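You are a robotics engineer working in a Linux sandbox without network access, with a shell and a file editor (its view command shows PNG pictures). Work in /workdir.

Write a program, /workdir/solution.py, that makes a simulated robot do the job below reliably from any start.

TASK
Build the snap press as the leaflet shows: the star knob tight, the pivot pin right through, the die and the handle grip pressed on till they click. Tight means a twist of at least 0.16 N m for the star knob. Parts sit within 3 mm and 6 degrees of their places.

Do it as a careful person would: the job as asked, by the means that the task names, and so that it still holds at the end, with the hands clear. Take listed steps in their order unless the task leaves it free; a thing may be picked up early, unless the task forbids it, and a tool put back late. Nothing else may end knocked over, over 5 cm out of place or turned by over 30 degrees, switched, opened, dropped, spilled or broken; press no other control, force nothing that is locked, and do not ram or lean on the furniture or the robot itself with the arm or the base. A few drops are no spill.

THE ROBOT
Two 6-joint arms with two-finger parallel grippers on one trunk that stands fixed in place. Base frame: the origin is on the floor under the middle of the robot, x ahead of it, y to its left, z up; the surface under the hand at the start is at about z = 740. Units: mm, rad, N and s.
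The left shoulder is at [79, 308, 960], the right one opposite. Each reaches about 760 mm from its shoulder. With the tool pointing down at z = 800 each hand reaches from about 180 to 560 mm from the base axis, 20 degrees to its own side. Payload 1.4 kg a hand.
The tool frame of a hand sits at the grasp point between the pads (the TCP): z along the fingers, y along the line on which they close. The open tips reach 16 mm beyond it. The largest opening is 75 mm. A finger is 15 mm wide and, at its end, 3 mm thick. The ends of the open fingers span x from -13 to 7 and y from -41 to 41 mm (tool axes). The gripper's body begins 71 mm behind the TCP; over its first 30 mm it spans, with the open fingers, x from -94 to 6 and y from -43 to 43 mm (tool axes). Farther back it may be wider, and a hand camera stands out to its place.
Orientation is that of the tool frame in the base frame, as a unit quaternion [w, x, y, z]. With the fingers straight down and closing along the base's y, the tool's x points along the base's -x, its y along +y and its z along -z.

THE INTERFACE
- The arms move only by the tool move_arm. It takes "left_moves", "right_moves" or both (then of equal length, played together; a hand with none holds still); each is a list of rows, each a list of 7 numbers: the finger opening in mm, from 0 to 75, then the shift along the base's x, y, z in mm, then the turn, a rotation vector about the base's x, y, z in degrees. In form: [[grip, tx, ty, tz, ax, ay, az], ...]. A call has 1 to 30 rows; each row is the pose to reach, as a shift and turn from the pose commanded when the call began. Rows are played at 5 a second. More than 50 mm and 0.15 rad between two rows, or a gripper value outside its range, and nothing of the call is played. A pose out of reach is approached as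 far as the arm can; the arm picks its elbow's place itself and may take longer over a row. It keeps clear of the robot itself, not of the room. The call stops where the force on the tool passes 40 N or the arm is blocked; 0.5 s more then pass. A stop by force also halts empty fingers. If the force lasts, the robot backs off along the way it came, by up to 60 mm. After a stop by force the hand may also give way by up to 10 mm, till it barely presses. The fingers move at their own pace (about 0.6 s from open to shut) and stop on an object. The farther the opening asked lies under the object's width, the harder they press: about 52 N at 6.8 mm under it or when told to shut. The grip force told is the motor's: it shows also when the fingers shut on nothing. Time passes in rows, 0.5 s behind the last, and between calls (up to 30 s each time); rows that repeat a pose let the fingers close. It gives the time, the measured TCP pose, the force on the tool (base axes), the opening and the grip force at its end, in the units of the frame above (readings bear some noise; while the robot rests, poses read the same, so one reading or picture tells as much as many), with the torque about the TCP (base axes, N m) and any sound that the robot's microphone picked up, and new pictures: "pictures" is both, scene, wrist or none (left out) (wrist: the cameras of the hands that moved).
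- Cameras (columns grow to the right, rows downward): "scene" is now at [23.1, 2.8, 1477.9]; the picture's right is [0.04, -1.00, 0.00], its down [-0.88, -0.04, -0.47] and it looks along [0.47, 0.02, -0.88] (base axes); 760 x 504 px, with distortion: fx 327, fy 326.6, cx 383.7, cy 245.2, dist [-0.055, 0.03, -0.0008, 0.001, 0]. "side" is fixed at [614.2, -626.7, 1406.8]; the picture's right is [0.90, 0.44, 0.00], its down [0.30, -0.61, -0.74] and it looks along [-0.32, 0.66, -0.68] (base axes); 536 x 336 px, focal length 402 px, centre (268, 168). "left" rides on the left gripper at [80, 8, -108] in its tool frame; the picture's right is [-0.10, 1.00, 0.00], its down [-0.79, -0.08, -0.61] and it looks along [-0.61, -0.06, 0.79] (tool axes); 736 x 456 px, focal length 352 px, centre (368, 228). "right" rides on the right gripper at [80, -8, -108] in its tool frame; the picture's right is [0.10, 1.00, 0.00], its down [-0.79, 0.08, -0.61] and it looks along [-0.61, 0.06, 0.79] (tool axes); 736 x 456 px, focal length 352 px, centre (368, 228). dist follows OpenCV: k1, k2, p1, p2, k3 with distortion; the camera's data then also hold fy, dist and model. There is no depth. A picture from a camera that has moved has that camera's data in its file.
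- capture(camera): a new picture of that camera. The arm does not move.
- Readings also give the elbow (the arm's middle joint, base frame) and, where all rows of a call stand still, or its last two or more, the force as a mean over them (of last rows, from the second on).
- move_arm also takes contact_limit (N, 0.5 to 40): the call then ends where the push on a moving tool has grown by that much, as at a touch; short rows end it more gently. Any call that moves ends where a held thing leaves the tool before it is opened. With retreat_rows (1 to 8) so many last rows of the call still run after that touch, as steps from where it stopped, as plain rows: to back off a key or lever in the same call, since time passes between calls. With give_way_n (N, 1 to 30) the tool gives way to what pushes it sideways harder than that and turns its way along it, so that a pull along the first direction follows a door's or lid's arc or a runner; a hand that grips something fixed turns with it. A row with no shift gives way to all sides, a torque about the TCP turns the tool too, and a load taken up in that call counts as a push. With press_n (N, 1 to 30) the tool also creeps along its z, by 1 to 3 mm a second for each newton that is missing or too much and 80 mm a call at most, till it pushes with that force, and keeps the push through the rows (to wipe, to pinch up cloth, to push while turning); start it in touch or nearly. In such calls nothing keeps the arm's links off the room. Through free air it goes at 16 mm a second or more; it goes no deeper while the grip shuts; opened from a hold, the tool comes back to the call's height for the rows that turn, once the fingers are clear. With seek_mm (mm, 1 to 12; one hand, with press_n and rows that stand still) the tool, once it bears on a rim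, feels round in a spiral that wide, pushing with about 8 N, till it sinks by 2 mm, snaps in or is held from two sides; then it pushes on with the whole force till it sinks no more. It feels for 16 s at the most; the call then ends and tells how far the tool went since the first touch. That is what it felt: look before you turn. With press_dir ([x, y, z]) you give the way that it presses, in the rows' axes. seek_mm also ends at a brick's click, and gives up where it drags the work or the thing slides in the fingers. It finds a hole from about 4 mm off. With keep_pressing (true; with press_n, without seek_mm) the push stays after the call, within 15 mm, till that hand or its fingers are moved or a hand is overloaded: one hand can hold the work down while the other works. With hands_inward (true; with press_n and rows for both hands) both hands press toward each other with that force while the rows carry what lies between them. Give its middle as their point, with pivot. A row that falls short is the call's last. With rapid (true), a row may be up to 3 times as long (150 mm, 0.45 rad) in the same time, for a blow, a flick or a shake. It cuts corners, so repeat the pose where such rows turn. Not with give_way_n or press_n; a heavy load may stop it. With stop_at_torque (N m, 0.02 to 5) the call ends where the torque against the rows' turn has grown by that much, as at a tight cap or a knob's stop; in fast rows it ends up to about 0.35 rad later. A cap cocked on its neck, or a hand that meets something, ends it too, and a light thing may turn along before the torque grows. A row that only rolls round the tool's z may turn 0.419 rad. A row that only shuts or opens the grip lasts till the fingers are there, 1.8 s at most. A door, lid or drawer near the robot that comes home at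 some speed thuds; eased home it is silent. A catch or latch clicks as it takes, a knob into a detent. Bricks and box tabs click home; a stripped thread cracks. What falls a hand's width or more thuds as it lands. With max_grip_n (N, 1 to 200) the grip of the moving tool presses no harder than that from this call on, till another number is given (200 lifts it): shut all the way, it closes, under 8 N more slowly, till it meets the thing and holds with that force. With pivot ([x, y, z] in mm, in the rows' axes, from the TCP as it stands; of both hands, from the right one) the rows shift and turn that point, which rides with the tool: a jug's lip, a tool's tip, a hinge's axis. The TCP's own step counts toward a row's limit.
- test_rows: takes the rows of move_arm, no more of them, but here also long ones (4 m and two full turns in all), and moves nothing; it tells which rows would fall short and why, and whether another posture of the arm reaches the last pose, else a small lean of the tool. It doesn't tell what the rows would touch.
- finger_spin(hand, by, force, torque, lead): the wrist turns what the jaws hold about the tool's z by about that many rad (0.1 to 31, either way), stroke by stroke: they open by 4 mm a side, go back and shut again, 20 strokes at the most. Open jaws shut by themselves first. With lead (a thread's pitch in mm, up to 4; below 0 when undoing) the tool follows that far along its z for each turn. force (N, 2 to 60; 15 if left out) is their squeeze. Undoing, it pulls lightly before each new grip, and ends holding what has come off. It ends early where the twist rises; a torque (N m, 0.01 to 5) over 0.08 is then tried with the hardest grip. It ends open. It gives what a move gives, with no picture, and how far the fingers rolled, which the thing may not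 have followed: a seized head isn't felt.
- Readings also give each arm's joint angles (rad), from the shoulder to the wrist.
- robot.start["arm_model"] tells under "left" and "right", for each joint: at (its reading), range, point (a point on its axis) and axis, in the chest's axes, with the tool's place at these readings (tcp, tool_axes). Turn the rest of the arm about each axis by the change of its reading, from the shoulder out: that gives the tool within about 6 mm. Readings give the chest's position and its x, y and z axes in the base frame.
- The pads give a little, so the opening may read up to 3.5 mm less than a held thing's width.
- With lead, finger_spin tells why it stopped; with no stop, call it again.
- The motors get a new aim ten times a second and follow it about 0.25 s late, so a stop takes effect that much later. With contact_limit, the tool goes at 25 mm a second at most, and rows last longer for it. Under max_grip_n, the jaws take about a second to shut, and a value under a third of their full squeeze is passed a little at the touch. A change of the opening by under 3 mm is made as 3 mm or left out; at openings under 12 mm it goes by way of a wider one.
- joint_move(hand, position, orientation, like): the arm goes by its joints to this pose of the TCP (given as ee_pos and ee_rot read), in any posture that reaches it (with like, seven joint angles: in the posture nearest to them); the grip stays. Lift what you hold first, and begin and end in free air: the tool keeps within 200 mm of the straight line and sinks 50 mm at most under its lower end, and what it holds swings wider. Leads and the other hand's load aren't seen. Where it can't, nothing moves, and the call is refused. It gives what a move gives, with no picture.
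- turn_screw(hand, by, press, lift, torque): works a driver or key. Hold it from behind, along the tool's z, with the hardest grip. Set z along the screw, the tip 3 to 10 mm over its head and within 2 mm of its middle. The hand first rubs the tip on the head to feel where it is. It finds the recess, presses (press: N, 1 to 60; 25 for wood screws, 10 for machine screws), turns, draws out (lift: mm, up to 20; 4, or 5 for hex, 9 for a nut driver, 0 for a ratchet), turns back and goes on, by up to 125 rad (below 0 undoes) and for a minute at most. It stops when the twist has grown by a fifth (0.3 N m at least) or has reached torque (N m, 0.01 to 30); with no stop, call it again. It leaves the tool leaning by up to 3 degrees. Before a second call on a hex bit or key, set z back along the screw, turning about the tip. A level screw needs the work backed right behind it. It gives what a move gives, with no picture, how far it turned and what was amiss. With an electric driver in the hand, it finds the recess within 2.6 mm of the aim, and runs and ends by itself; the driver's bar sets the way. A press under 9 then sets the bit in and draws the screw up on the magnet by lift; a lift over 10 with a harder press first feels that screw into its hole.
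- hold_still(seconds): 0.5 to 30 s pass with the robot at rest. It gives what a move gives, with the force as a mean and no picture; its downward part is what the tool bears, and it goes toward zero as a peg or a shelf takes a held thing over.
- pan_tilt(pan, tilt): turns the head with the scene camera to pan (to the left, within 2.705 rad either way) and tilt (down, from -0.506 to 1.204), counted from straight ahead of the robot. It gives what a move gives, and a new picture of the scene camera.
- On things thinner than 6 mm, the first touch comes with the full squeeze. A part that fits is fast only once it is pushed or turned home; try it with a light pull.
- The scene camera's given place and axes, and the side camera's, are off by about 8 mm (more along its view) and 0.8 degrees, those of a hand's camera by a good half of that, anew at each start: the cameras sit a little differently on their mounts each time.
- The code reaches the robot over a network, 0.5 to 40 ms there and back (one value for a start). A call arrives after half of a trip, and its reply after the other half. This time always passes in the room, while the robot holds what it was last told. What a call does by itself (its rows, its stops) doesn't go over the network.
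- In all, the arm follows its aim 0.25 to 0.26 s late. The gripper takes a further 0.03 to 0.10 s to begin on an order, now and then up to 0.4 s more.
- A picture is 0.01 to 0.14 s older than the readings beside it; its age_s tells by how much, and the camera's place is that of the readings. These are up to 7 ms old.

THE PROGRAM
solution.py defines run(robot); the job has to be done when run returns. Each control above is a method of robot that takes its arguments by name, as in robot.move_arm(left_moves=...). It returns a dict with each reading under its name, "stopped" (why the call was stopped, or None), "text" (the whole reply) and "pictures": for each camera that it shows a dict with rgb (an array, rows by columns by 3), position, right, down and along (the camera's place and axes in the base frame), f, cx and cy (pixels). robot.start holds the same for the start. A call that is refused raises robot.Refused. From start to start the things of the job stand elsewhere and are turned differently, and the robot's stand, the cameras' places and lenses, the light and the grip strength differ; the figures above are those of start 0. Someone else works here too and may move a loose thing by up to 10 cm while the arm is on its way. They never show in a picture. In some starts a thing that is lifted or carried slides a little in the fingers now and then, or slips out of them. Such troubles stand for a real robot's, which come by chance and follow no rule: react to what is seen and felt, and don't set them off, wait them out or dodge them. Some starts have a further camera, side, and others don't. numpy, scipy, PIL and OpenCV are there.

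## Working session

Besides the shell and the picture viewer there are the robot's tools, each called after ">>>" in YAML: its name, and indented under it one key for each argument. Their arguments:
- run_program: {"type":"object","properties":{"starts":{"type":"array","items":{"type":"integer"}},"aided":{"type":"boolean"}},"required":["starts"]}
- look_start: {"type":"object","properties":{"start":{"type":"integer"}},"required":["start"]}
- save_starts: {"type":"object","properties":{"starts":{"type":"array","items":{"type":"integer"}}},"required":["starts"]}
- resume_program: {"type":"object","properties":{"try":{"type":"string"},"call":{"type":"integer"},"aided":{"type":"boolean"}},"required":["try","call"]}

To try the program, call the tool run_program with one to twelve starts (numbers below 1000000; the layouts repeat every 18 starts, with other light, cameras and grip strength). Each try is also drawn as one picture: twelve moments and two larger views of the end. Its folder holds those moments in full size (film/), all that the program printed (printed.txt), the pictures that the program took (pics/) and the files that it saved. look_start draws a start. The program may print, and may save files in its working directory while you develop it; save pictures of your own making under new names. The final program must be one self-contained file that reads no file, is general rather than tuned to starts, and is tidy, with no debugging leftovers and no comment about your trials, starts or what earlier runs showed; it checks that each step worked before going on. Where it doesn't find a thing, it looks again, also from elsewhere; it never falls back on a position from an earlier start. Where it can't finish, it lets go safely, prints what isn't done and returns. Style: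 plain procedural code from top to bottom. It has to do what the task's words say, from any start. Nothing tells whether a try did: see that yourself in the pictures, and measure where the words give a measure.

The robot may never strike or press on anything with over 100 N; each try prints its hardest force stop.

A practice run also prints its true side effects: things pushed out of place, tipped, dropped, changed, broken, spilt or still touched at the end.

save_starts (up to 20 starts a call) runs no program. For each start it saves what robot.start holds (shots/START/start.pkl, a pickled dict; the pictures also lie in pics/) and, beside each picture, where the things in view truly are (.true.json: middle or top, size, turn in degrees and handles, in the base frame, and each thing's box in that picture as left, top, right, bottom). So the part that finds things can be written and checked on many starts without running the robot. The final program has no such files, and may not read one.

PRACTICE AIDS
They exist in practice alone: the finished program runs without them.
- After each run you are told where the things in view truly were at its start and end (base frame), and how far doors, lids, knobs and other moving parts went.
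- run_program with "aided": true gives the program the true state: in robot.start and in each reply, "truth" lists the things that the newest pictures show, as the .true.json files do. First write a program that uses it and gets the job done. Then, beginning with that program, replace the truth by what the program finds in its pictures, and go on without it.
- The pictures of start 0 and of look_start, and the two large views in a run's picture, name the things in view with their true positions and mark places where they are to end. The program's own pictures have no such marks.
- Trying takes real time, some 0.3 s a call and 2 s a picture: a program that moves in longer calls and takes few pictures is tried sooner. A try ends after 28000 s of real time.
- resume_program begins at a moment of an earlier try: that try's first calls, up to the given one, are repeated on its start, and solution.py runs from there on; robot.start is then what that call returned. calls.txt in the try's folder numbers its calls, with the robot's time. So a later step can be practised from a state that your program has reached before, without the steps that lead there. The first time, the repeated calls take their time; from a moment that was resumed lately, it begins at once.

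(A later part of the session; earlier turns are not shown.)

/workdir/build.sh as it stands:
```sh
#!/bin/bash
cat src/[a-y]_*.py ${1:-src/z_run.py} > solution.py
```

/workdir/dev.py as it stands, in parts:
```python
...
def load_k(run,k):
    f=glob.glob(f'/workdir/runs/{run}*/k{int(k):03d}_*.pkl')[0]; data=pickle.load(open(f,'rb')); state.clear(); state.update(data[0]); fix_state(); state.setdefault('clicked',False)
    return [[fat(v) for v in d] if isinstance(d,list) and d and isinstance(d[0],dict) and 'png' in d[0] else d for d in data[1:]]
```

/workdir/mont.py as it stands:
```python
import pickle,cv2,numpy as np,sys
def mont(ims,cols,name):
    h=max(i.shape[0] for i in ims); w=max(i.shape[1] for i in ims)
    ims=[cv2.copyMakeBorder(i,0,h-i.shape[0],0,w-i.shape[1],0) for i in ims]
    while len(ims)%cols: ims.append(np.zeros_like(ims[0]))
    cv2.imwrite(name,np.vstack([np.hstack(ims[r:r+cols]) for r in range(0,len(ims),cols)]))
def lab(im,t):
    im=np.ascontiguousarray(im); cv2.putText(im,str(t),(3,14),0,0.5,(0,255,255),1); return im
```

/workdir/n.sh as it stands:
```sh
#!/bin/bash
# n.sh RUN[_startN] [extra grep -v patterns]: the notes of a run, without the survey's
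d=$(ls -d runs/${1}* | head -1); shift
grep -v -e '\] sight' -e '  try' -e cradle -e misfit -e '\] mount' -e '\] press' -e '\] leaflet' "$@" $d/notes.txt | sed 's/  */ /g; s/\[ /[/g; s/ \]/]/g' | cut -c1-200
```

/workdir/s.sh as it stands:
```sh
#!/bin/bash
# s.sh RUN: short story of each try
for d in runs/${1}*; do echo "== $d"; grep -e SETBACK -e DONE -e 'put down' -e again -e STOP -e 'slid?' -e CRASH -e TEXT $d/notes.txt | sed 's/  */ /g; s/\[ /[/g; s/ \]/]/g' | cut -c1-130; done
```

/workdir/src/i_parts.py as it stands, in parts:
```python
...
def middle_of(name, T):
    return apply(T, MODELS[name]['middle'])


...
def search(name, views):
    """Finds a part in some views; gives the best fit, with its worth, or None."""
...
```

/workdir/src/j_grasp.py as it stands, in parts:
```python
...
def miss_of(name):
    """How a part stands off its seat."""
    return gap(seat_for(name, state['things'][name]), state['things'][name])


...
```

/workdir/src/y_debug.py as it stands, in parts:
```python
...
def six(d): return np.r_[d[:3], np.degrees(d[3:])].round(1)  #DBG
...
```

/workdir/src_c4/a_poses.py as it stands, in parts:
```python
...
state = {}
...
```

```bash
cd /workdir && ./n.sh 038 -e anchor -e 'hold ' -e ' feed' -e watch
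```

```text
[574 1] restored 687 [array([0., 0., -0., -0., 0., 0.]), array([-0., 0., 0., -0., -0., 0.])]
[578 3] measure spring k065@695 0.42 [52, 40] [0.48 0.39] by [1.4 -0.2 1.8 -0.8 -0.3 0.5] seat [-1.4 1.2 27.9 -0.4 -0.2 0.] sd [0.49 0.79 0.38]
[582 4] measure spring k067@701 0.44 [52, 37] [0.48 0.43] by [-1.3 0.3 0.2 -0.2 0.3 -0.] seat [-0.5 -2.1 26.4 -0.1 0.2 -0.] sd [0.48 0.78 0.36]
[585 4] measure spring k069@706 0.66 [51, 45] [0.73 0.64] by [-1.1 0.1 -4.6 0.2 -0.2 0.] seat [-0.4 -1.9 9. 0. 0.4 -0.] sd [0.42 0.72 0.3]
[589 4] measure spring k071@712 0.53 [51, 44] [0.63 0.47] by [1.7 -0. 1.2 0.9 0. 0.2] seat [-0.9 2.1 15.6 0. 0.8 0.] sd [0.45 0.71 0.34]
[592 5] measure spring k073@717 0.57 [51, 42] [0.66 0.51] by [0.4 0.5 -0.2 -0.3 0.3 -0.] seat [-0.1 1. 12.9 -0.3 -0.1 0.] sd [0.45 0.71 0.32]
[594 6] measure spring k075@723 0.57 [49, 43, 33] [0.59 0.57 0.61] by [0.2 -0.2 0.2 0.5 0.3 -0.1] seat [0.5 1.3 13.3 -0.4 0.3 -0.] sd [0.32 0.32 0.25]
[609 7] eased [-0.4 -1.6 -0.3 -0.5 0.9 0.1] [-0.3 -0.1 -0.1]
[610 7] hook 30 [1.5 -0.5 -0.9 -6. 9.9 0.1] [-0. 0.4 1.8]
[611 7] hook 30 [-0.2 -0.6 -2. -0.3 0.1 0.] [-2.2 0.5 0.5]
[612 7] hook 30 [1.4 0.1 -2.7 0.2 -0.3 0.3] [-3. -0.4 1.6]
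[613 7] measure spring k077@744 0.63 [51, 6] [0.68 0.6] by [-0.1 -1.5 -1.5 -0.4 -0.5 0.] seat [-0.2 -1.2 -3.5 0.6 -0.4 0.] sd [1.01 0.48 0.86]
[616 7] measure spring k078@749 0.7 [46, 18] [0.76 0.72] by [0.7 0.3 0.8 -0.1 0.1 0.] seat [-0.2 -0.5 -2.4 0.5 -0.6 0.] sd [0.71 0.39 0.6]
[616 7] DONE spring k079@749 [-0.5 0.2 -2.4 -0.6 -0.5 0.] False
```

```bash
cd /workdir && ./build.sh && python3 -c "import ast;ast.parse(open('solution.py').read())" && free -m
```

```text
               total        used        free      shared  buff/cache   available
Mem:            3984         321        3710          13         151        3662
Swap:              0           0           0
```

>>> run_program:
  starts: [90,91,92,93]

```text
start 90: the program ran to its end; ended at 1709 s after 1336 calls; force stops 0; side effects: none; picture: runs/039_start90/film.png
truly, at the start (base frame, mm): press head middle [593.0, 30.0, 759.0], turned -91.0 degrees; return spring middle [246.0, 8.0, 759.0], turned 43.0 degrees; press ram middle [453.0, 107.0, 794.0], turned 150.0 degrees; press lever middle [380.0, -287.0, 769.0], turned 76.0 degrees; pivot pin middle [300.0, -330.0, 767.0], turned -90.0 degrees; lower die middle [318.0, 301.0, 752.0], turned -86.0 degrees; star knob middle [232.0, -187.0, 756.0], turned -174.0 degrees; handle grip middle [385.0, 170.0, 766.0], turned 177.0 degrees; coiled strap middle [310.0, 531.0, 749.0], turned 90.0 degrees; folded orange pouch middle [410.0, 515.0, 749.0], turned -96.0 degrees; snap press base middle [435.0, -47.0, 814.0], turned -90.0 degrees; snap press work board middle [385.0, -50.0, 759.0], turned -90.0 degrees; pink mailer right inner wall middle [360.0, 657.0, 741.0], turned to 0.0 degrees (shut 90.0, open 0.0);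 folded green pouch middle [510.0, 550.0, 749.0], turned -86.0 degrees; pink mailer right wall top middle [360.0, 690.0, 741.0], turned to 0.0 degrees (shut 90.0, open 0.0); pink mailer right outer wall middle [360.0, 724.0, 741.0], turned to -0.0 degrees (shut 90.0, open 0.0)
truly, at the end (base frame, mm): press head middle [437.0, -61.0, 877.0], turned -91.0 degrees; return spring middle [439.0, -10.0, 874.0], turned -1.0 degrees; press ram middle [439.0, -10.0, 850.0], turned 63.0 degrees; press lever middle [439.0, 4.0, 906.0], turned 89.0 degrees; pivot pin middle [433.0, -48.0, 907.0], turned -90.0 degrees; lower die middle [436.0, -10.0, 779.0], turned 45.0 degrees; star knob middle [436.0, -110.0, 876.0], turned -79.0 degrees; handle grip middle [442.0, 76.0, 905.0], turned 178.0 degrees; coiled strap middle [310.0, 531.0, 749.0], turned 90.0 degrees; folded orange pouch middle [410.0, 515.0, 749.0], turned -96.0 degrees; pink mailer right inner wall middle [360.0, 657.0, 741.0], turned to 0.0 degrees (shut 90.0, open 0.0); pink mailer right wall top middle [360.0, 690.0, 741.0], turned to 0.0 degrees (shut 90.0, open 0.0); pink mailer right front ear middle [274.0, 733.0, 741.0], turned to -0.0 degrees (shut 90.0, open 0.0); folded green pouch middle [510.0, 550.0, 749.0], turned -86.0 degrees; pink mailer right outer wall middle [360.0, 724.0, 741.0], turned to -0.0 degrees (shut 90.0, open 0.0)
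truly, parts that move: pink mailer right inner wall turns from 90 (shut) to 0 (open) degrees: 0 at the start, 0 to 0 on the way, 0 at the end; pink mailer right wall top turns from 90 (shut) to 0 (open) degrees: 0 at the start, 0 to 0 on the way, 0 at the end; pink mailer right outer wall turns from 90 (shut) to 0 (open) degrees: -0 at the start, -0 to -0 on the way, -0 at the end; pink mailer right front ear turns from 90 (shut) to 0 (open) degrees: -0 at the start, -0 to -0 on the way, -0 at the end
Setback: the spring has slipped from the fingers
Setback: the spring has slipped from the fingers
Setback: the lever has not stayed in its seat
The press is built.

start 91: the program ran to its end; ended at 2171 s after 1440 calls; force stops 1, the hardest at 41 N; side effects: none; picture: runs/039_start91/film.png
truly, at the start (base frame, mm): press head middle [504.0, -245.0, 792.0], turned 60.0 degrees; return spring middle [231.0, 110.0, 754.0], turned 146.0 degrees; press ram middle [219.0, 14.0, 785.0], turned -63.0 degrees; press lever middle [380.0, -237.0, 769.0], turned 72.0 degrees; pivot pin middle [300.0, -280.0, 767.0], turned -90.0 degrees; lower die middle [337.0, 272.0, 761.0], turned 30.0 degrees; star knob middle [226.0, -129.0, 751.0], turned 75.0 degrees; handle grip middle [385.0, 220.0, 766.0], turned 177.0 degrees; snap press work board middle [385.0, 0.0, 759.0], turned -90.0 degrees; snap press base middle [435.0, 2.0, 814.0], turned -90.0 degrees
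truly, at the end (base frame, mm): press head middle [462.0, 26.0, 877.0], turned -88.0 degrees; return spring middle [460.0, 76.0, 874.0], turned -89.0 degrees; press ram middle [460.0, 77.0, 849.0], turned -28.0 degrees; press lever middle [461.0, 91.0, 906.0], turned 89.0 degrees; pivot pin middle [458.0, 38.0, 906.0], turned -88.0 degrees; lower die middle [459.0, 77.0, 779.0], turned -79.0 degrees; star knob middle [464.0, -23.0, 876.0], turned 101.0 degrees; handle grip middle [430.0, 157.0, 771.0], turned 60.0 degrees; coiled strap middle [311.0, 581.0, 749.0], turned 90.0 degrees; folded orange pouch middle [410.0, 565.0, 749.0], turned -96.0 degrees; pink mailer right inner wall middle [360.0, 706.0, 741.0], turned to 0.0 degrees (shut 90.0, open 0.0); folded green pouch middle [510.0, 600.0, 749.0], turned -86.0 degrees; pink mailer right wall top middle [360.0, 740.0, 741.0], turned to 0.0 degrees (shut 90.0, open 0.0); pink mailer right front ear middle [274.0, 783.0, 741.0], turned to -0.0 degrees (shut 90.0, open 0.0); pink mailer right outer wall middle [360.0, 773.0, 741.0], turned to -0.0 degrees (shut 90.0, open 0.0)
truly, parts that move: pink mailer right inner wall turns from 90 (shut) to 0 (open) degrees: 0 at the start, 0 to 0 on the way, 0 at the end; pink mailer right wall top turns from 90 (shut) to 0 (open) degrees: 0 at the start, 0 to 0 on the way, 0 at the end; pink mailer right front ear turns from 90 (shut) to 0 (open) degrees: -0 at the start, -0 to -0 on the way, -0 at the end; pink mailer right outer wall turns from 90 (shut) to 0 (open) degrees: -0 at the start, -0 to -0 on the way, -0 at the end
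Setback: the grip has not stayed in its seat
Setback: something is in the way of the left hand
Setback: the left camera finds no place to watch from
Setback: the left camera finds no place to watch from
Setback: no free way for the left arm
Setback: the grip is not in its seat
Setback: the grip was not found
Setback: the grip is not in its seat
Setback: something is in the way of the left hand
Setback: the grip is not where it was
Not done: grip, pin

start 92: the program ran to its end; ended at 1598 s after 1244 calls; force stops 0; side effects: none; picture: runs/039_start92/film.png
truly, at the start (base frame, mm): press head middle [603.0, -182.0, 787.0], turned -103.0 degrees; return spring middle [288.0, 480.0, 750.0], turned 97.0 degrees; press ram middle [568.0, 52.0, 794.0], turned 127.0 degrees; press lever middle [430.0, -137.0, 769.0], turned 73.0 degrees; pivot pin middle [350.0, -180.0, 767.0], turned -90.0 degrees; lower die middle [364.0, 450.0, 752.0], turned -76.0 degrees; star knob middle [406.0, 8.0, 760.0], turned -75.0 degrees; handle grip middle [435.0, 320.0, 766.0], turned 177.0 degrees; snap press work board middle [435.0, 100.0, 759.0], turned -90.0 degrees; snap press base middle [485.0, 103.0, 814.0], turned -90.0 degrees; snap press leaflet middle [714.0, 163.0, 873.0], turned -86.0 degrees
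truly, at the end (base frame, mm): press head middle [484.0, 90.0, 877.0], turned -90.0 degrees; return spring middle [485.0, 141.0, 873.0], turned -104.0 degrees; press ram middle [485.0, 140.0, 849.0], turned 134.0 degrees; press lever middle [483.0, 157.0, 906.0], turned 93.0 degrees; pivot pin middle [480.0, 103.0, 906.0], turned -90.0 degrees; lower die middle [484.0, 140.0, 779.0], turned -61.0 degrees; star knob middle [484.0, 40.0, 876.0], turned -78.0 degrees; handle grip middle [482.0, 229.0, 905.0], turned -180.0 degrees; coiled strap middle [360.0, 681.0, 749.0], turned 90.0 degrees; folded orange pouch middle [460.0, 665.0, 749.0], turned -96.0 degrees
truly, parts that move: pink mailer right inner wall turns from 90 (shut) to 0 (open) degrees: 0 at the start, 0 to 0 on the way, 0 at the end; pink mailer right wall top turns from 90 (shut) to 0 (open) degrees: 0 at the start, 0 to 0 on the way, 0 at the end; pink mailer right outer wall turns from 90 (shut) to 0 (open) degrees: -0 at the start, -0 to -0 on the way, -0 at the end; pink mailer right front ear turns from 90 (shut) to 0 (open) degrees: -0 at the start, -0 to -0 on the way, -0 at the end; pink mailer right back ear turns from 90 (shut) to 0 (open) degrees: 0 at the start, 0 to 0 on the way, 0 at the end
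Setback: the spring is not where it was
Setback: the lever has not stayed in its seat
Setback: no free way for the right arm
The press is built.

start 93: the program ran to its end; ended at 1537 s after 1029 calls; force stops 0; side effects: none; picture: runs/039_start93/film.png
truly, at the start (base frame, mm): press head middle [521.0, -291.0, 792.0], turned -90.0 degrees; return spring middle [305.0, 113.0, 759.0], turned -7.0 degrees; press ram middle [299.0, 50.0, 794.0], turned -144.0 degrees; press lever middle [430.0, -237.0, 769.0], turned 76.0 degrees; pivot pin middle [350.0, -280.0, 767.0], turned -90.0 degrees; lower die middle [366.0, 316.0, 761.0], turned -179.0 degrees; star knob middle [264.0, -138.0, 756.0], turned -76.0 degrees; handle grip middle [435.0, 220.0, 766.0], turned 178.0 degrees; snap press work board middle [435.0, 0.0, 759.0], turned -90.0 degrees; snap press base middle [485.0, 3.0, 814.0], turned -90.0 degrees
truly, at the end (base frame, mm): press head middle [486.0, -10.0, 877.0], turned -91.0 degrees; return spring middle [487.0, 41.0, 873.0], turned -44.0 degrees; press ram middle [487.0, 41.0, 849.0], turned -141.0 degrees; press lever middle [487.0, 56.0, 906.0], turned 90.0 degrees; pivot pin middle [482.0, 3.0, 906.0], turned -86.0 degrees; lower die middle [485.0, 41.0, 779.0], turned -108.0 degrees; star knob middle [485.0, -59.0, 876.0], turned 10.0 degrees; handle grip middle [489.0, 128.0, 904.0], turned 178.0 degrees; coiled strap middle [360.0, 581.0, 749.0], turned 90.0 degrees; folded orange pouch middle [460.0, 565.0, 749.0], turned -96.0 degrees; pink mailer right inner wall middle [410.0, 707.0, 741.0], turned to 0.0 degrees (shut 90.0, open 0.0)
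truly, parts that move: pink mailer right front ear turns from 90 (shut) to 0 (open) degrees: -0 at the start, -0 to -0 on the way, -0 at the end; pink mailer right inner wall turns from 90 (shut) to 0 (open) degrees: 0 at the start, 0 to 0 on the way, 0 at the end; pink mailer right wall top turns from 90 (shut) to 0 (open) degrees: 0 at the start, 0 to 0 on the way, 0 at the end; pink mailer right outer wall turns from 90 (shut) to 0 (open) degrees: -0 at the start, -0 to -0 on the way, -0 at the end; pink mailer right back ear turns from 90 (shut) to 0 (open) degrees: 0 at the start, 0 to 0 on the way, 0 at the end
Setback: no free way for the left arm
Setback: the spring has slipped from the fingers
Setback: the fingers missed the grip
Setback: the fingers missed the grip
The press is built.
```

```bash
cd /workdir && ./s.sh 039
```

```text
== runs/039_start90
[95 51] TEXT ['heard: snap'] {}
[103 55] DONE die k017@153 [0.1 -0.5 0.1 -2.2 -0.3 0.] True
[112 61] put down head [-125.68 -95.98 19.] 1.0 0
[142 61] TEXT ["left hand out of reach, approached as far as the arm can: row 5 (row 5: the arm would meet the robot's body; short
[142 61] STOP left None ["left hand out of reach, approached as far as the arm can: row 5 (row 5: the arm would meet the robot's b
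[159 64] slid? 0.41 0.54 [-0.9 0.2 -0.9 0.2 -2.5 0.2]
[162 66] slid? 0.38 0.5 [0.1 -0. -0.1 0.1 0.2 0.1]
[164 67] slid? 0.39 0.51 [-0.1 0. 0. -0. -0.1 -0.]
[169 69] slid? 0.4 0.51 [0. -0. -0. 0. -0. 0.]
[172 70] slid? 0.41 0.51 [0. -0. -0. 0.1 0.1 0.]
[177 71] slid? 0.39 0.47 [-9. -0.1 11. -0. -4.9 -0.1]
[199 74] DONE head k039@275 [2.7 0.8 2.5 -1.1 -1.6 -0.3] False
[594 89] DONE knob k061@701 [-1.2 -0.5 1.4 -0.8 -0.5 -0.] False
[606 93] TEXT ['stopped in row 7 (left hand): the held thing left the tool; the commanded pose is now the measured one'] {}
[606 93] STOP left stopped in row 7 (left hand): the held thing left the tool; the commanded pose is now the measured one [] [-2.4
[606 93] SETBACK the spring has slipped from the fingers k064@715
[621 97] again spring k065@740 0.67 [-136. 71.35 9.63]
[634 102] TEXT ['stopped in row 5 (left hand): the held thing left the tool; the commanded pose is now the measured one'] {}
[634 102] STOP left stopped in row 5 (left hand): the held thing left the tool; the commanded pose is now the measured one [] [1.1
[634 102] SETBACK the spring has slipped from the fingers k068@755
[649 107] again spring k069@780 0.69 [-107.92 64.12 9.82]
[699 124] DONE spring k086@850 [-0. 1.1 -1.2 1. 1.2 -0.] False
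[743 131] DONE ram k103@914 [1.2 0.2 0.4 0.1 -0.8 -0.] False
[853 141] SETBACK the lever has not stayed in its seat k130@1058
[925 151] DONE lever k149@1154 [0.1 -0. -0.4 -0.6 -1.2 -0.3] False
[989 163] DONE pin k163@1239 [-0.3 -0.4 1.1 -0.1 0.1 -0.] False
[1050 170] TEXT ['heard: snap'] {}
[1057 170] DONE grip k178@1326 [2.1 0.5 -1.5 -0.6 -1.3 0.] True
[1061 172] DONE pin k180@1334 [0.8 -0.7 1. 0.4 -1.2 0.] True
== runs/039_start91
[22 12] TEXT ['right hand out of reach, approached as far as the arm can: row 8 (row 8: joint 4 at its end (1 is at the shoulder);
[22 12] STOP right None ['right hand out of reach, approached as far as the arm can: row 8 (row 8: joint 4 at its end (1 is at the
[96 57] TEXT ['heard: snap'] {}
[103 59] DONE die k017@153 [-0.7 0.3 -0. 1.9 3. 0.] True
[114 70] put down head [-133.05 7.27 0.] 0.74 0
[195 77] DONE head k035@267 [0.2 -0.2 0.3 -1. -0.4 0.1] False
[204 83] slid? 0.4 0.39 [-1.1 0. -0.6 0.2 2.2 -0.6]
[205 84] slid? 0.32 0.43 [-5.5 -0.4 7.7 0. 3.2 -0.1]
[209 86] slid? 0.33 0.41 [-4.9 -0.7 6.4 0.1 2. -0.]
[211 87] slid? 0.36 0.4 [-3.1 0.3 2.9 0.1 -1. 0.]
[397 94] TEXT ['stopped in row 2 (right hand): the held thing left the tool; the commanded pose is now the measured one'] {}
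[397 94] STOP right stopped in row 2 (right hand): the held thing left the tool; the commanded pose is now the measured one [] [1.
[412 96] DONE knob k051@507 [-0.5 -0.2 0.8 -0.6 0. -0.] False
[453 105] DONE spring k066@566 [0.4 -0.8 -2.6 1. -0.1 0.] False
[504 112] DONE ram k083@637 [-0.6 0.7 0.5 -0.1 0.2 0.] False
[566 123] DONE lever k104@725 [-0.5 -0.6 0.2 -1.1 1.2 -0.1] False
[630 135] DONE pin k118@810 [-0.1 0.1 0.3 0.5 -0.6 -0.] False
[694 142] TEXT ['heard: snap'] {}
[703 142] SETBACK the grip has not stayed in its seat k133@902
[713 145] TEXT ['heard: pop'] {}
[719 146] SETBACK something is in the way of the left hand k137@922
[719 147] put down grip [-114.82 54.63 0.] 1.0 0
[721 148] slid? 0.55 0.59 [0.8 0. -0.1 -0.4 -1.3 0.3]
[824 175] SETBACK the left camera finds no place to watch from k154@1053
[825 192] SETBACK the left camera finds no place to watch from k155@1055
[827 197] SETBACK no free way for the left arm k156@1057
[840 203] SETBACK the grip is not in its seat k160@1082
[856 207] again grip k161@1108 0.19 [-3.22 104.86 69.28]
[874 212] again grip k162@1140 0.17 [-3.99 104.84 69.79]
[898 218] again grip k163@1184 0.17 [-3.86 104.93 69.72]
[898 218] SETBACK the grip was not found k164@1184
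[912 222] again grip k165@1208 0.32 [-4.59 104.78 66.68]
[930 226] again grip k166@1240 0.17 [-4.25 104.8 69.54]
[954 232] again grip k167@1284 0.32 [-4.51 104.96 66.31]
[1030 245] SETBACK the grip is not in its seat k182@1385
[1047 248] again grip k183@1412 0.64 [-6.13 157.4 21.91]
[1051 251] TEXT ['stopped in row 3 (left hand): the force on the tool passed its limit at 41 N (the readings are from after the st
[1051 251] STOP left stopped in row 3 (left hand): the force on the tool passed its limit at 41 N (the readings are from after the
[1055 251] SETBACK something is in the way of the left hand k185@1421
[1063 252] again grip k186@1434 0.57 [-5.85 156.85 21.07]
[1067 255] SETBACK the grip is not where it was k188@1439
== runs/039_start92
[84 57] TEXT ['heard: snap'] {}
[92 59] DONE die k015@140 [0. 0.6 0.2 2.2 -0. 0.] True
[154 65] DONE head k036@226 [-0.3 0.1 1.7 -1.2 0.2 -0.] False
[163 70] slid? 0.23 0.4 [-7.6 -0.1 8.4 -0.1 3.9 0.1]
[164 71] slid? 0.32 0.56 [0.6 0.4 -1.1 -0.3 -0. 0.3]
[170 75] slid? 0.29 0.46 [-2. 0.1 2.6 -0.2 0.4 0.3]
[311 80] TEXT ['stopped in row 1 (left hand): the held thing left the tool; the commanded pose is now the measured one'] {}
[311 80] STOP left stopped in row 1 (left hand): the held thing left the tool; the commanded pose is now the measured one [] [-0.1
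[386 81] TEXT ['stopped in row 1 (left hand): the held thing left the tool; the commanded pose is now the measured one'] {}
[386 81] STOP left stopped in row 1 (left hand): the held thing left the tool; the commanded pose is now the measured one [] [-0.7
[416 81] TEXT ['stopped in row 1 (left hand): the held thing left the tool; the commanded pose is now the measured one'] {}
[416 81] STOP left stopped in row 1 (left hand): the held thing left the tool; the commanded pose is now the measured one [] [0.11
[426 81] TEXT ['stopped in row 1 (left hand): the held thing left the tool; the commanded pose is now the measured one'] {}
[426 81] STOP left stopped in row 1 (left hand): the held thing left the tool; the commanded pose is now the measured one [] [-0.6
[596 84] DONE knob k054@693 [-0.1 -1.7 1.3 -0.9 -0.3 0.] False
[601 87] SETBACK the spring is not where it was k056@699
[609 89] again spring k057@712 0.73 [-149.73 400.16 1.02]
[651 100] DONE spring k072@772 [0.5 -0.3 -4.4 -0.3 -0.9 0.] False
[712 109] DONE ram k091@855 [2. -0.8 -0.3 -0.5 -1.3 0.] False
[756 116] SETBACK the lever has not stayed in its seat k106@917
[853 129] DONE lever k141@1056 [-0.9 0.9 0.4 -0.6 1.1 0.3] False
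[921 141] DONE pin k157@1147 [-1.8 0.4 0.7 -0. 2.4 -0.] False
[921 146] SETBACK no free way for the right arm k158@1147
[982 150] TEXT ['heard: snap'] {}
[989 151] DONE grip k173@1234 [1.5 -1.2 -0.6 1.1 1.1 -0.] True
[993 153] DONE pin k175@1242 [-1.1 -0.2 0.8 -0.4 2.4 0.] True
== runs/039_start93
[95 53] TEXT ['heard: snap'] {}
[103 56] DONE die k015@151 [-0. 1.2 0.2 3.9 0.2 -0.] True
[191 64] DONE head k036@265 [0.4 -0.4 0.1 -1.1 -0. -0.1] False
[233 74] SETBACK no free way for the left arm k049@323
[440 79] DONE knob k051@535 [-0.3 -1.5 0.7 -1.3 0.2 -0.] False
[451 83] TEXT ['stopped in row 6 (left hand): the held thing left the tool; the commanded pose is now the measured one'] {}
[451 83] STOP left stopped in row 6 (left hand): the held thing left the tool; the commanded pose is now the measured one [] [-0.3
[451 83] SETBACK the spring has slipped from the fingers k054@548
[466 86] again spring k055@573 0.63 [-132.22 88.74 9.63]
[516 96] DONE spring k072@643 [-0. -0.2 -2.1 -0.7 0.9 -0.] False
[530 98] slid? 0.6 0.61 [-0.8 0.1 1.1 -0. 3.5 0.1]
[571 107] DONE ram k087@716 [0.4 0.4 1.3 0.3 -1.4 0.] False
[586 110] slid? 0.26 0.35 [-2. -0.5 14.6 -0.1 1. -0.]
[587 111] slid? 0.14 0.38 [-3.5 0.1 -7.4 -0.8 -5.4 -0.1]
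[617 117] slid? 0.27 0.27 [4.1 -0.7 -20.5 0.2 17.7 0.3]
[620 118] DONE lever k102@783 [-1. -1.5 0.6 -0.5 0.6 -0.8] False
[685 131] DONE pin k118@871 [-0.5 -0.4 0.9 -0.6 -0.3 0.] False
[700 135] SETBACK the fingers missed the grip k120@887
[708 136] again grip k121@900 0.92 [-49.73 219.59 16.88]
[720 138] SETBACK the fingers missed the grip k123@913
[728 139] again grip k124@926 0.95 [-50.09 219.78 17.12]
[794 147] TEXT ['heard: snap'] {}
[802 147] DONE grip k139@1019 [0.6 -0.1 1.3 0. 1.2 0.] True
[806 149] DONE pin k141@1027 [-0. -0.3 1.2 0.8 0.1 0.] True
```

```bash
cd /workdir && ./n.sh 039_start91 -e ' feed' | sed -n '/DONE pin/,/put down grip/p' | cut -c1-190
```

```text
[630 135] DONE pin k118@810 [-0.1 0.1 0.3 0.5 -0.6 -0.] False
[630 137] plan grip left direct score 0.42 start 0.56 goal 1.0 sure 0.76 w 23.0 lean 46.03 best [0.74 0.1] [1. 1.]
[633 137] last look grip k119@814 0.77 87 [-0.17 0.99 0.12]
[639 137] at grasp [0. 0.8 -0.1 -0.1 0.1 0.1] [-0.13 1.7 1.5] 21.3
[640 137] hold grip k120@822 w 21.3 score 0.77 104 [1.6 0.1 0.3 0.5 -0. -0.6] F [-0. 0.1 -2.4]
[641 137] hold grip k121@824 w 21.3 score 0.77 104 [2. 0.1 0.1 0.6 -0.5 -0.6] F [-0. 0.3 -0.4]
[643 138] watch [37.08 -79.16 133.97] own [-124.36 119.68 66.89] 1156
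[647 139] hold grip k122@832 w 21.3 score 0.78 103 [1.8 0.1 0.2 0.5 -0.6 -0.5] F [-0.79 -0.81 1.7]
[647 139] anchor left 0.44 34 [0.8 1.1 -0.2 0.1 -0.3 -0.1]
[647 139] anchor right 0.62 18 [-0. -0.3 -0. -0. 0. -0.]
[647 139] anchor left 0.0 0 [0. 0. 0. 0. 0. 0.]
[647 139] anchor right 0.0 0 [0.1 -0.8 -0. -0. -0. -0.]
[647 139] anchor left 0.0 0 [0. 0. 0. 0. 0. 0.]
[647 139] anchor right 0.81 130 [0.4 -1.2 -0.7 -0. -0.1 0.]
[647 139] measure grip k123@833 0.76 [106, 107] [0.8 0.76] by [-1.7 -1.4 -2.2 -0.7 -0.1 -0.] seat [-2.6 -2.6 63.1 -1.1 -0.8 0.] sd [0.41 0.87 0.53]
[652 139] hold grip k124@839 w 21.3 score 0.77 103 [2. 0.1 0.1 0.5 -0.7 -0.5] F [0.81 -0.59 -1.1]
[652 139] anchor left 0.36 26 [0.4 0.7 -0.1 0. -0.2 -0.1]
[652 139] anchor right 0.68 16 [-0.1 -0.2 -0. -0. 0. -0.]
[652 139] anchor left 0.0 0 [0. 0. 0. 0. 0. 0.]
[652 139] anchor right 0.0 0 [0.1 -0.8 -0. -0. -0. -0.]
[652 139] anchor left 0.0 0 [0. 0. 0. 0. 0. 0.]
[652 139] anchor right 0.82 131 [0.5 -1.2 -0.7 -0. -0.1 0.]
[652 139] measure grip k125@840 0.76 [107, 105] [0.79 0.77] by [0.2 -0.1 0.2 -0. -0.1 -0.] seat [0.5 0.9 66.9 0.1 -0.2 -0.] sd [0.42 0.86 0.53]
[656 139] hold grip k126@845 w 21.3 score 0.78 102 [1.8 0. 0.2 0.5 -0.5 -0.4] F [-0.1 -0.3 -1.7]
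[656 139] anchor left 0.47 36 [0.6 0.5 0.4 0. -0.3 -0.1]
[656 139] anchor right 0.71 15 [-0. -0.3 -0. -0. 0. -0.]
[656 139] anchor left 0.0 0 [0. 0. 0. 0. 0. 0.]
[656 139] anchor right 0.0 0 [0.1 -0.9 -0. -0. 0. -0.]
[656 139] anchor left 0.0 0 [0. 0. 0. 0. 0. 0.]
[656 139] anchor right 0.77 131 [0.4 -1.2 -0.7 -0.1 -0.1 0.]
[656 139] measure grip k127@846 0.78 [106, 113] [0.79 0.79] by [0.2 -0.2 0.4 -0. -0. 0.] seat [0.5 0.5 53.9 0.1 -0.2 -0.] sd [0.4 0.88 0.47]
[656 140] hold grip k128@847 w 21.3 score 0.76 104 [1.7 0. 0.3 0.5 -0.1 -0.4] F [-0.1 -0.3 -1.7]
[658 141] watch [-135.33 -31.73 25.81] own [32.21 -85.59 135.47] 1133
[658 141] anchor left 0.45 37 [0.6 0.5 0.4 0. -0.3 -0.1]
[658 141] anchor right 0.72 15 [-0. -0.3 -0. -0. 0. -0.]
[658 141] anchor right 0.0 0 [0. 0. 0. 0. 0. 0.]
[658 141] anchor left 0.0 0 [0. 0. 0. 0. 0. 0.]
[658 141] anchor right 0.0 0 [0.1 -0.9 -0. -0. -0. -0.]
[658 141] anchor right 0.0 0 [0. 0. 0. 0. 0. 0.]
[658 141] anchor left 0.0 0 [0. 0. 0. 0. 0. 0.]
[658 141] anchor right 0.78 135 [0.4 -1.1 -0.6 -0. -0.1 0.]
[658 141] anchor right 0.82 136 [-0.2 -1.3 -0.2 -0.1 0.1 -0.1]
[658 141] measure grip k129@852 0.78 [106, 113, 148] [0.79 0.78 0.81] by [0.3 1.1 0.4 0.1 0. 0.1] seat [0.4 1. 54.4 0.4 -0.1 -0.] sd [0.28 0.27 0.24]
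[677 141] eased [2.3 -1.3 0.1 0.3 -0.1 -0.3] [-0.15 0.91 -0.]
[677 141] hold grip k130@872 w 21.3 score 0.82 104 [1.4 0. 0.6 0.4 0.3 -0.4] F [-0.6 -0.01 -0.7]
[677 141] anchor left 0.54 92 [0.9 0.8 1. 0. -0.4 -0.2]
[677 141] anchor right 0.0 0 [0. 0. 0. 0. 0. 0.]
[677 141] anchor left 0.66 20 [0.1 -0.1 0.1 0. 0. -0.]
[677 141] anchor right 0.0 0 [0. 0. 0. 0. 0. 0.]
[677 141] anchor left 0.0 0 [0. 0. 0. 0. 0. 0.]
[677 141] anchor right 0.75 63 [-0.5 -2.3 -0.7 -0. 0. -0.1]
[677 141] measure grip k131@873 0.83 [105, 157] [0.85 0.84] by [0.2 0.2 0.4 -0.3 0.3 0.3] seat [0.9 0.6 0.7 -0. -1. -0.] sd [0.9 0.41 0.3]
[677 142] fingertip right 0.95 12.82
[694 142] TEXT ['heard: snap'] {}
[696 142] eased [-0.1 -0.2 -1.1 -0.4 -0.5 0.2] [0.81 3.12 0.71]
[703 142] anchor left 0.52 75 [1.1 1.2 0.4 0.1 -0.3 -0.1]
[703 142] anchor right 0.47 43 [0.4 -0.9 0.4 -0.1 -0.1 -0.1]
[703 142] anchor left 0.61 13 [1.3 0.7 1.8 0. 0.4 -0.1]
[703 142] anchor right 0.49 104 [-1.6 2.1 -0.7 0. 0.1 0.6]
[703 142] anchor left 0.17 23 [-1.6 0.5 -2.7 -0.7 -0.7 0.2]
[703 142] anchor right 0.61 8 [0.6 -0.2 0.7 0.1 0. 0.]
[703 142] measure grip k132@902 0.72 [86, 23] [0.87 0.29] by [1.2 -0.9 0.4 -0.5 0.1 0.2] seat [11. 1.1 -3.2 -0.3 5. 0.] sd [1.01 0.78 1.2]
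[703 142] SETBACK the grip has not stayed in its seat k133@902
[703 145] plan grip left direct score 0.99 start 1.0 goal 1.0 sure 0.99 w 23.0 lean 70.16 best [1. 1.] [1. 1.]
[706 145] last look grip k134@906 0.81 107 [-1.97 -0.01 -0.16]
[711 145] at grasp [0.2 0.6 0.2 -0.3 0.1 -0.2] [-1.01 0.58 0.2] 21.9
[712 145] hold grip k135@913 w 21.8 score 0.7 86 [0.6 0.1 -0.3 0.1 -1.4 -0.1] F [0.65 -3.19 -5.]
[713 145] TEXT ['heard: pop'] {}
[713 145] hold grip k136@915 w 22.1 score 0.71 106 [0.8 0.1 -0.2 -0.7 -0.7 0.6] F [4.85 3.28 -2.3]
[715 146] watch [101.12 -67.15 71.51] own [-105.99 76.77 92.23] 953
[717 146] bears left [-11. -3.4 -3.3 0.9 -2.5 -0.4] [0.56 8.41 0.1]
[719 146] SETBACK something is in the way of the left hand k137@922
[719 147] put down grip [-114.82 54.63 0.] 1.0 0
```

```bash
cd /workdir && cat vk.py && ./n.sh 039_start91 | sed -n '/fingertip left\|fingertip right/,$p' | grep -A26 -B1 'fingertip' | sed -n '/\[6[6-9][0-9] /p' | cut -c1-150 | head -40
```

```text
"""vk.py RUN k008,k009 [name] : draws kept views with the part's outline"""
from dev import *
import sys
d=sorted(glob.glob('runs/'+sys.argv[1]+'*'))[0]; ims=[]
plain='-p' in sys.argv; full='-f' in sys.argv
for k in sys.argv[2].split(','):
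    f=glob.glob(f'{d}/k{int(k):03d}_*.pkl')[0]; data=pickle.load(open(f,'rb')); state.clear(); state.update(data[0])
    views=[fat(v) for v in data[1]]; name=sys.argv[3]
    T=data[3] if len(data)>3 else state['things'][name]
    for v in views:
        if '-1' in sys.argv and v is not views[0]: continue
        p=world_shot(v,name)
        if len(data)>3:
            import dev; dev.note=lambda *a:None
            p0=anchored(world_shot(v,'press',slack=camera_doubt(v)*2),MODELS['base'],np.eye(4)); p=world_shot(v,name,camera=inv(p0['look']))
        c=project(v,apply(p['look'],middle_of(name,T))); r=max(60,1.6*norm(MODELS[name]['V']-MODELS[name]['middle']).max()*v['f']/norm(apply(p['look'],middle_of(name,T))))
        box=None if full else (max(c[0]-r,0),max(c[1]-r,0),max(c[0]+r,60),max(c[1]+r,60))
        im=draw(v,[] if plain else [(MODELS[name],p['look']@T)],k=1 if full else 4,box=box,occ=p['others'])
        if im.size: ims.append(lab(im if full else sized(im,420,420),f'{k} {v["hand"]}'))
mont(ims,2 if full else 4,'v/a.png')
[677 141] measure grip k131@873 0.83 [105, 157] [0.85 0.84] by [0.2 0.2 0.4 -0.3 0.3 0.3] seat [0.9 0.6 0.7 -0. -1. -0.] sd [0.9 0.41 0.3]
[677 142] fingertip right 0.95 12.82
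[682 142] feed [-0.6 0.8 15.3 -0.1 0. 0.3] trails 3.62 f -2.4 F [0.36 0.38 -0.89] w 21.3 19
[683 142] feed [-0.7 1. 13.4 -0.1 0. 0.3] trails 3.62 f -1.15 F [0.24 -0.74 0.81] w 21.3 19
[684 142] feed [-1. 1.6 7. 0. 0.1 0.3] trails 1.37 f -0.8 F [1.48 0.15 0.63] w 21.3 19
[685 142] feed [-1.5 1.4 2. 0.1 0.2 -0.2] trails 1.37 f -0.8 F [4.04 1.75 2.18] w 21.3 19
[686 142] feed [-1. 1.3 -0.5 -0.1 0. 0.1] trails 1.37 f 0.2 F [1.59 -0.75 2.93] w 21.3 19
[687 142] feed [-1. 0.9 -0.8 -0.3 -0.3 -0.1] trails 1.37 f 2.08 F [1.04 2.03 2.92] w 21.3 19
[688 142] feed [-0.9 0.8 -1.6 -0.3 -0.2 -0.1] trails 1.37 f 3.75 F [-1. 0.66 5.58] w 21.3 19
[689 142] feed [-1.2 0.7 -2.2 -0.3 -0.1 -0.] trails 1.37 f 5.5 F [-0.47 0.66 7.89] w 21.3 19
[690 142] feed [-1.4 0.8 -2.6 -0.4 -0.1 0.] trails 1.37 f 7.35 F [0.35 0.15 9.61] w 21.3 19
[691 142] feed [-1.9 0.7 -3.1 -0.4 0. 0.] trails 1.37 f 9.18 F [-0.28 -0.3 10.2] w 21.3 19
[692 142] feed [-2.3 0.6 -3.7 -0.4 0. -0.] trails 1.37 f 10.94 F [1.93 1.14 13.04] w 21.3 19
[693 142] feed [-2.4 0.5 -4.4 -0.4 0.2 0.2] trails 1.37 f 12.63 F [-0.61 0.67 15.19] w 21.3 19
[694 142] TEXT ['heard: snap'] {}
[694 142] feed [-2.9 0.9 -5.5 -0.2 0.2 -0.] trails 1.37 f 14.21 F [0.2 1.68 16.41] w 21.3 19
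[696 142] eased [-0.1 -0.2 -1.1 -0.4 -0.5 0.2] [0.81 3.12 0.71]
```

```bash
cd /workdir && python3 vk.py 039_start91 132 grip -f && cp v/a.png v/b.png && python3 - <<'EOF'
from dev import *
for k in (131,132,133,134):
    d=load_k('039_start91',k)
    t=state['things']
    print(k, 'head',six(miss_of('head')),'lever',six(miss_of('lever')),'grip',six(miss_of('grip')), 'grip vs nominal', middle_of('grip',t['grip']).round(1), t['grip'][:3,2].round(3))
EOF
```

```text
131 head [ 0.  -0.1  0.1  0.2 -0.  -0.8] lever [-0.  -0.3 -0.1 -0.7  0.  -0.2] grip [ 0.9 -0.2  0.3 -0.3 -1.2  0. ] grip vs nominal [  3.1 127.1 157.2] [-0.  1. -0.]
132 head [-0.1  0.6  0.1  0.1  0.   1. ] lever [ 0.7  0.1  0.2 -0.3 -0.2  3.7] grip [ 8.7 -3.8 -3.5  2.8  4.3  0. ] grip vs nominal [  3.6 125.  157.1] [0.01 1.   0.  ]
133 head [-0.1  0.6  0.1  0.1  0.   1. ] lever [ 0.7  0.1  0.2 -0.3 -0.2  3.7] grip [ 9.9 -4.8 -3.2  2.4  4.4  0. ] grip vs nominal [  5.  125.3 156.8] [ 0.01  1.   -0.01]
134 head [-0.1  0.6  0.1  0.1  0.   1. ] lever [ 0.7  0.1  0.2 -0.3 -0.2  3.7] grip [ 9.9 -4.8 -3.2  2.4  4.4  0. ] grip vs nominal [  5.  125.3 156.8] [ 0.01  1.   -0.01]
```

View /workdir/v/b.png

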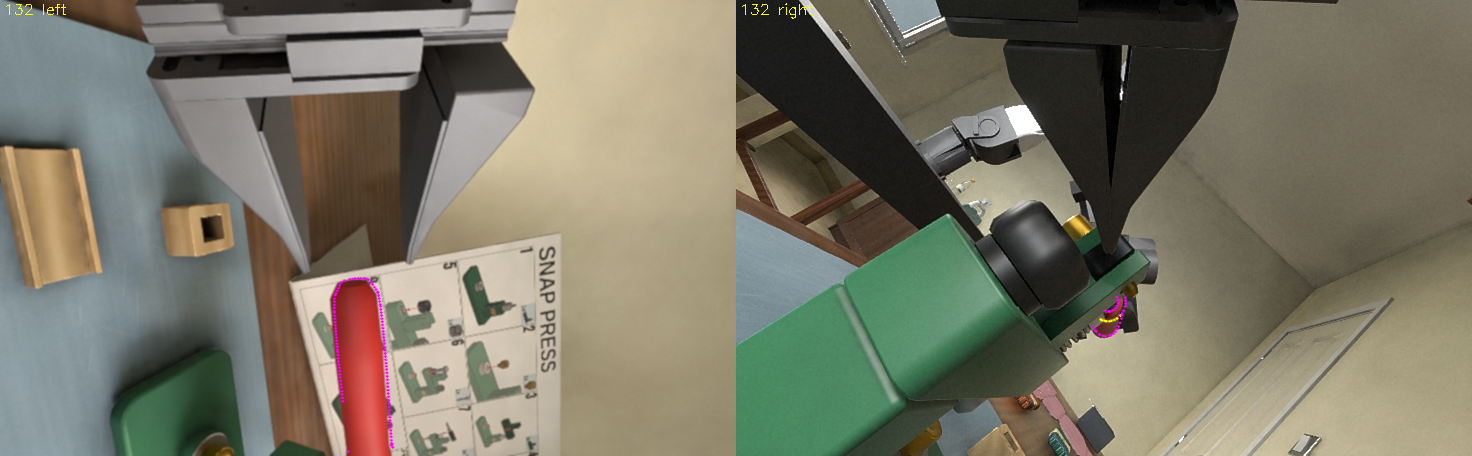

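```bash
cd /workdir && cat > t28.py <<'EOF'
from dev import *
import sys,re
for run in sys.argv[1:]:
    d=glob.glob('runs/'+run+'*')[0]; out=[]
    for l in open(d+'/notes.txt'):
        m=re.search(r'\] measure (\w+) k(\d+)',l)
        if m and m.group(1) in('spring','ram','lever','pin','grip'):
            load_k(run,m.group(2)); t=state['things']
            out.append((m.group(1),six(miss_of('head'))[5], six(miss_of('head'))[0]))
    print(run, ' | '.join('%s %.1f(%.1f) x%.1f'%(n,np.median([o[1] for o in out if o[0]==n]),np.std([o[1] for o in out if o[0]==n]),np.median([o[2] for o in out if o[0]==n])) for n in('spring','ram','lever','pin','grip') if any(o[0]==n for o in out)))
EOF
python3 t28.py 039_start90 039_start91 039_start92 039_start93 033_start43 033_start58 036_start80; grep -h 'DONE head' runs/039*/notes.txt runs/033_start{43,58}/notes.txt runs/036*/notes.txt
```

```text
039_start90 spring -0.6(0.2) x-0.4 | ram -0.4(0.3) x0.1 | lever -0.8(0.3) x0.0 | pin -0.8(0.2) x0.1 | grip -0.6(0.7) x0.0
039_start91 spring -0.3(0.1) x0.0 | ram -0.2(0.2) x0.2 | lever -0.3(0.3) x-0.2 | pin -0.3(0.5) x0.0 | grip -0.1(0.9) x0.0
039_start92 spring 0.2(0.3) x0.1 | ram 0.5(0.2) x0.2 | lever 0.6(0.4) x-0.1 | pin 0.3(0.3) x0.0 | grip 0.0(0.0) x0.0
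039_start93 spring -0.8(0.1) x0.0 | ram -0.5(0.2) x0.1 | lever -0.8(0.2) x-0.1 | pin -0.6(0.3) x0.2 | grip -0.8(0.2) x0.0
033_start43 spring -0.2(0.2) x0.0 | ram -0.4(0.1) x0.5 | lever -0.1(0.2) x0.0 | pin -0.1(0.3) x0.3 | grip 0.0(1.0) x0.0
033_start58 spring -0.5(0.1) x0.0 | ram -0.8(0.3) x-0.1 | lever 0.1(0.4) x-0.1 | pin -0.1(0.6) x0.0 | grip -0.8(0.5) x0.1
036_start80 spring -0.7(0.1) x-0.1 | ram -0.6(0.2) x0.5 | lever 0.0(0.1) x-0.1 | pin -0.4(0.1) x0.2
[199 74] DONE head k039@275 [ 2.7  0.8  2.5 -1.1 -1.6 -0.3] False
[195 77] DONE head k035@267 [ 0.2 -0.2  0.3 -1.  -0.4  0.1] False
[154 65] DONE head k036@226 [-0.3  0.1  1.7 -1.2  0.2 -0. ] False
[191 64] DONE head k036@265 [ 0.4 -0.4  0.1 -1.1 -0.  -0.1] False
[169 56] DONE head k038@245 [ 0.1 -0.5  0.5 -1.5  0.1 -0.3] False
[141 58] DONE head k030@207 [-0.3 -0.6  0.3 -1.2 -0.2 -0.4] False
[155 118] DONE head k040@233 [-0.8 -1.1  0.7 -0.9 -0.1 -0.2] False
```

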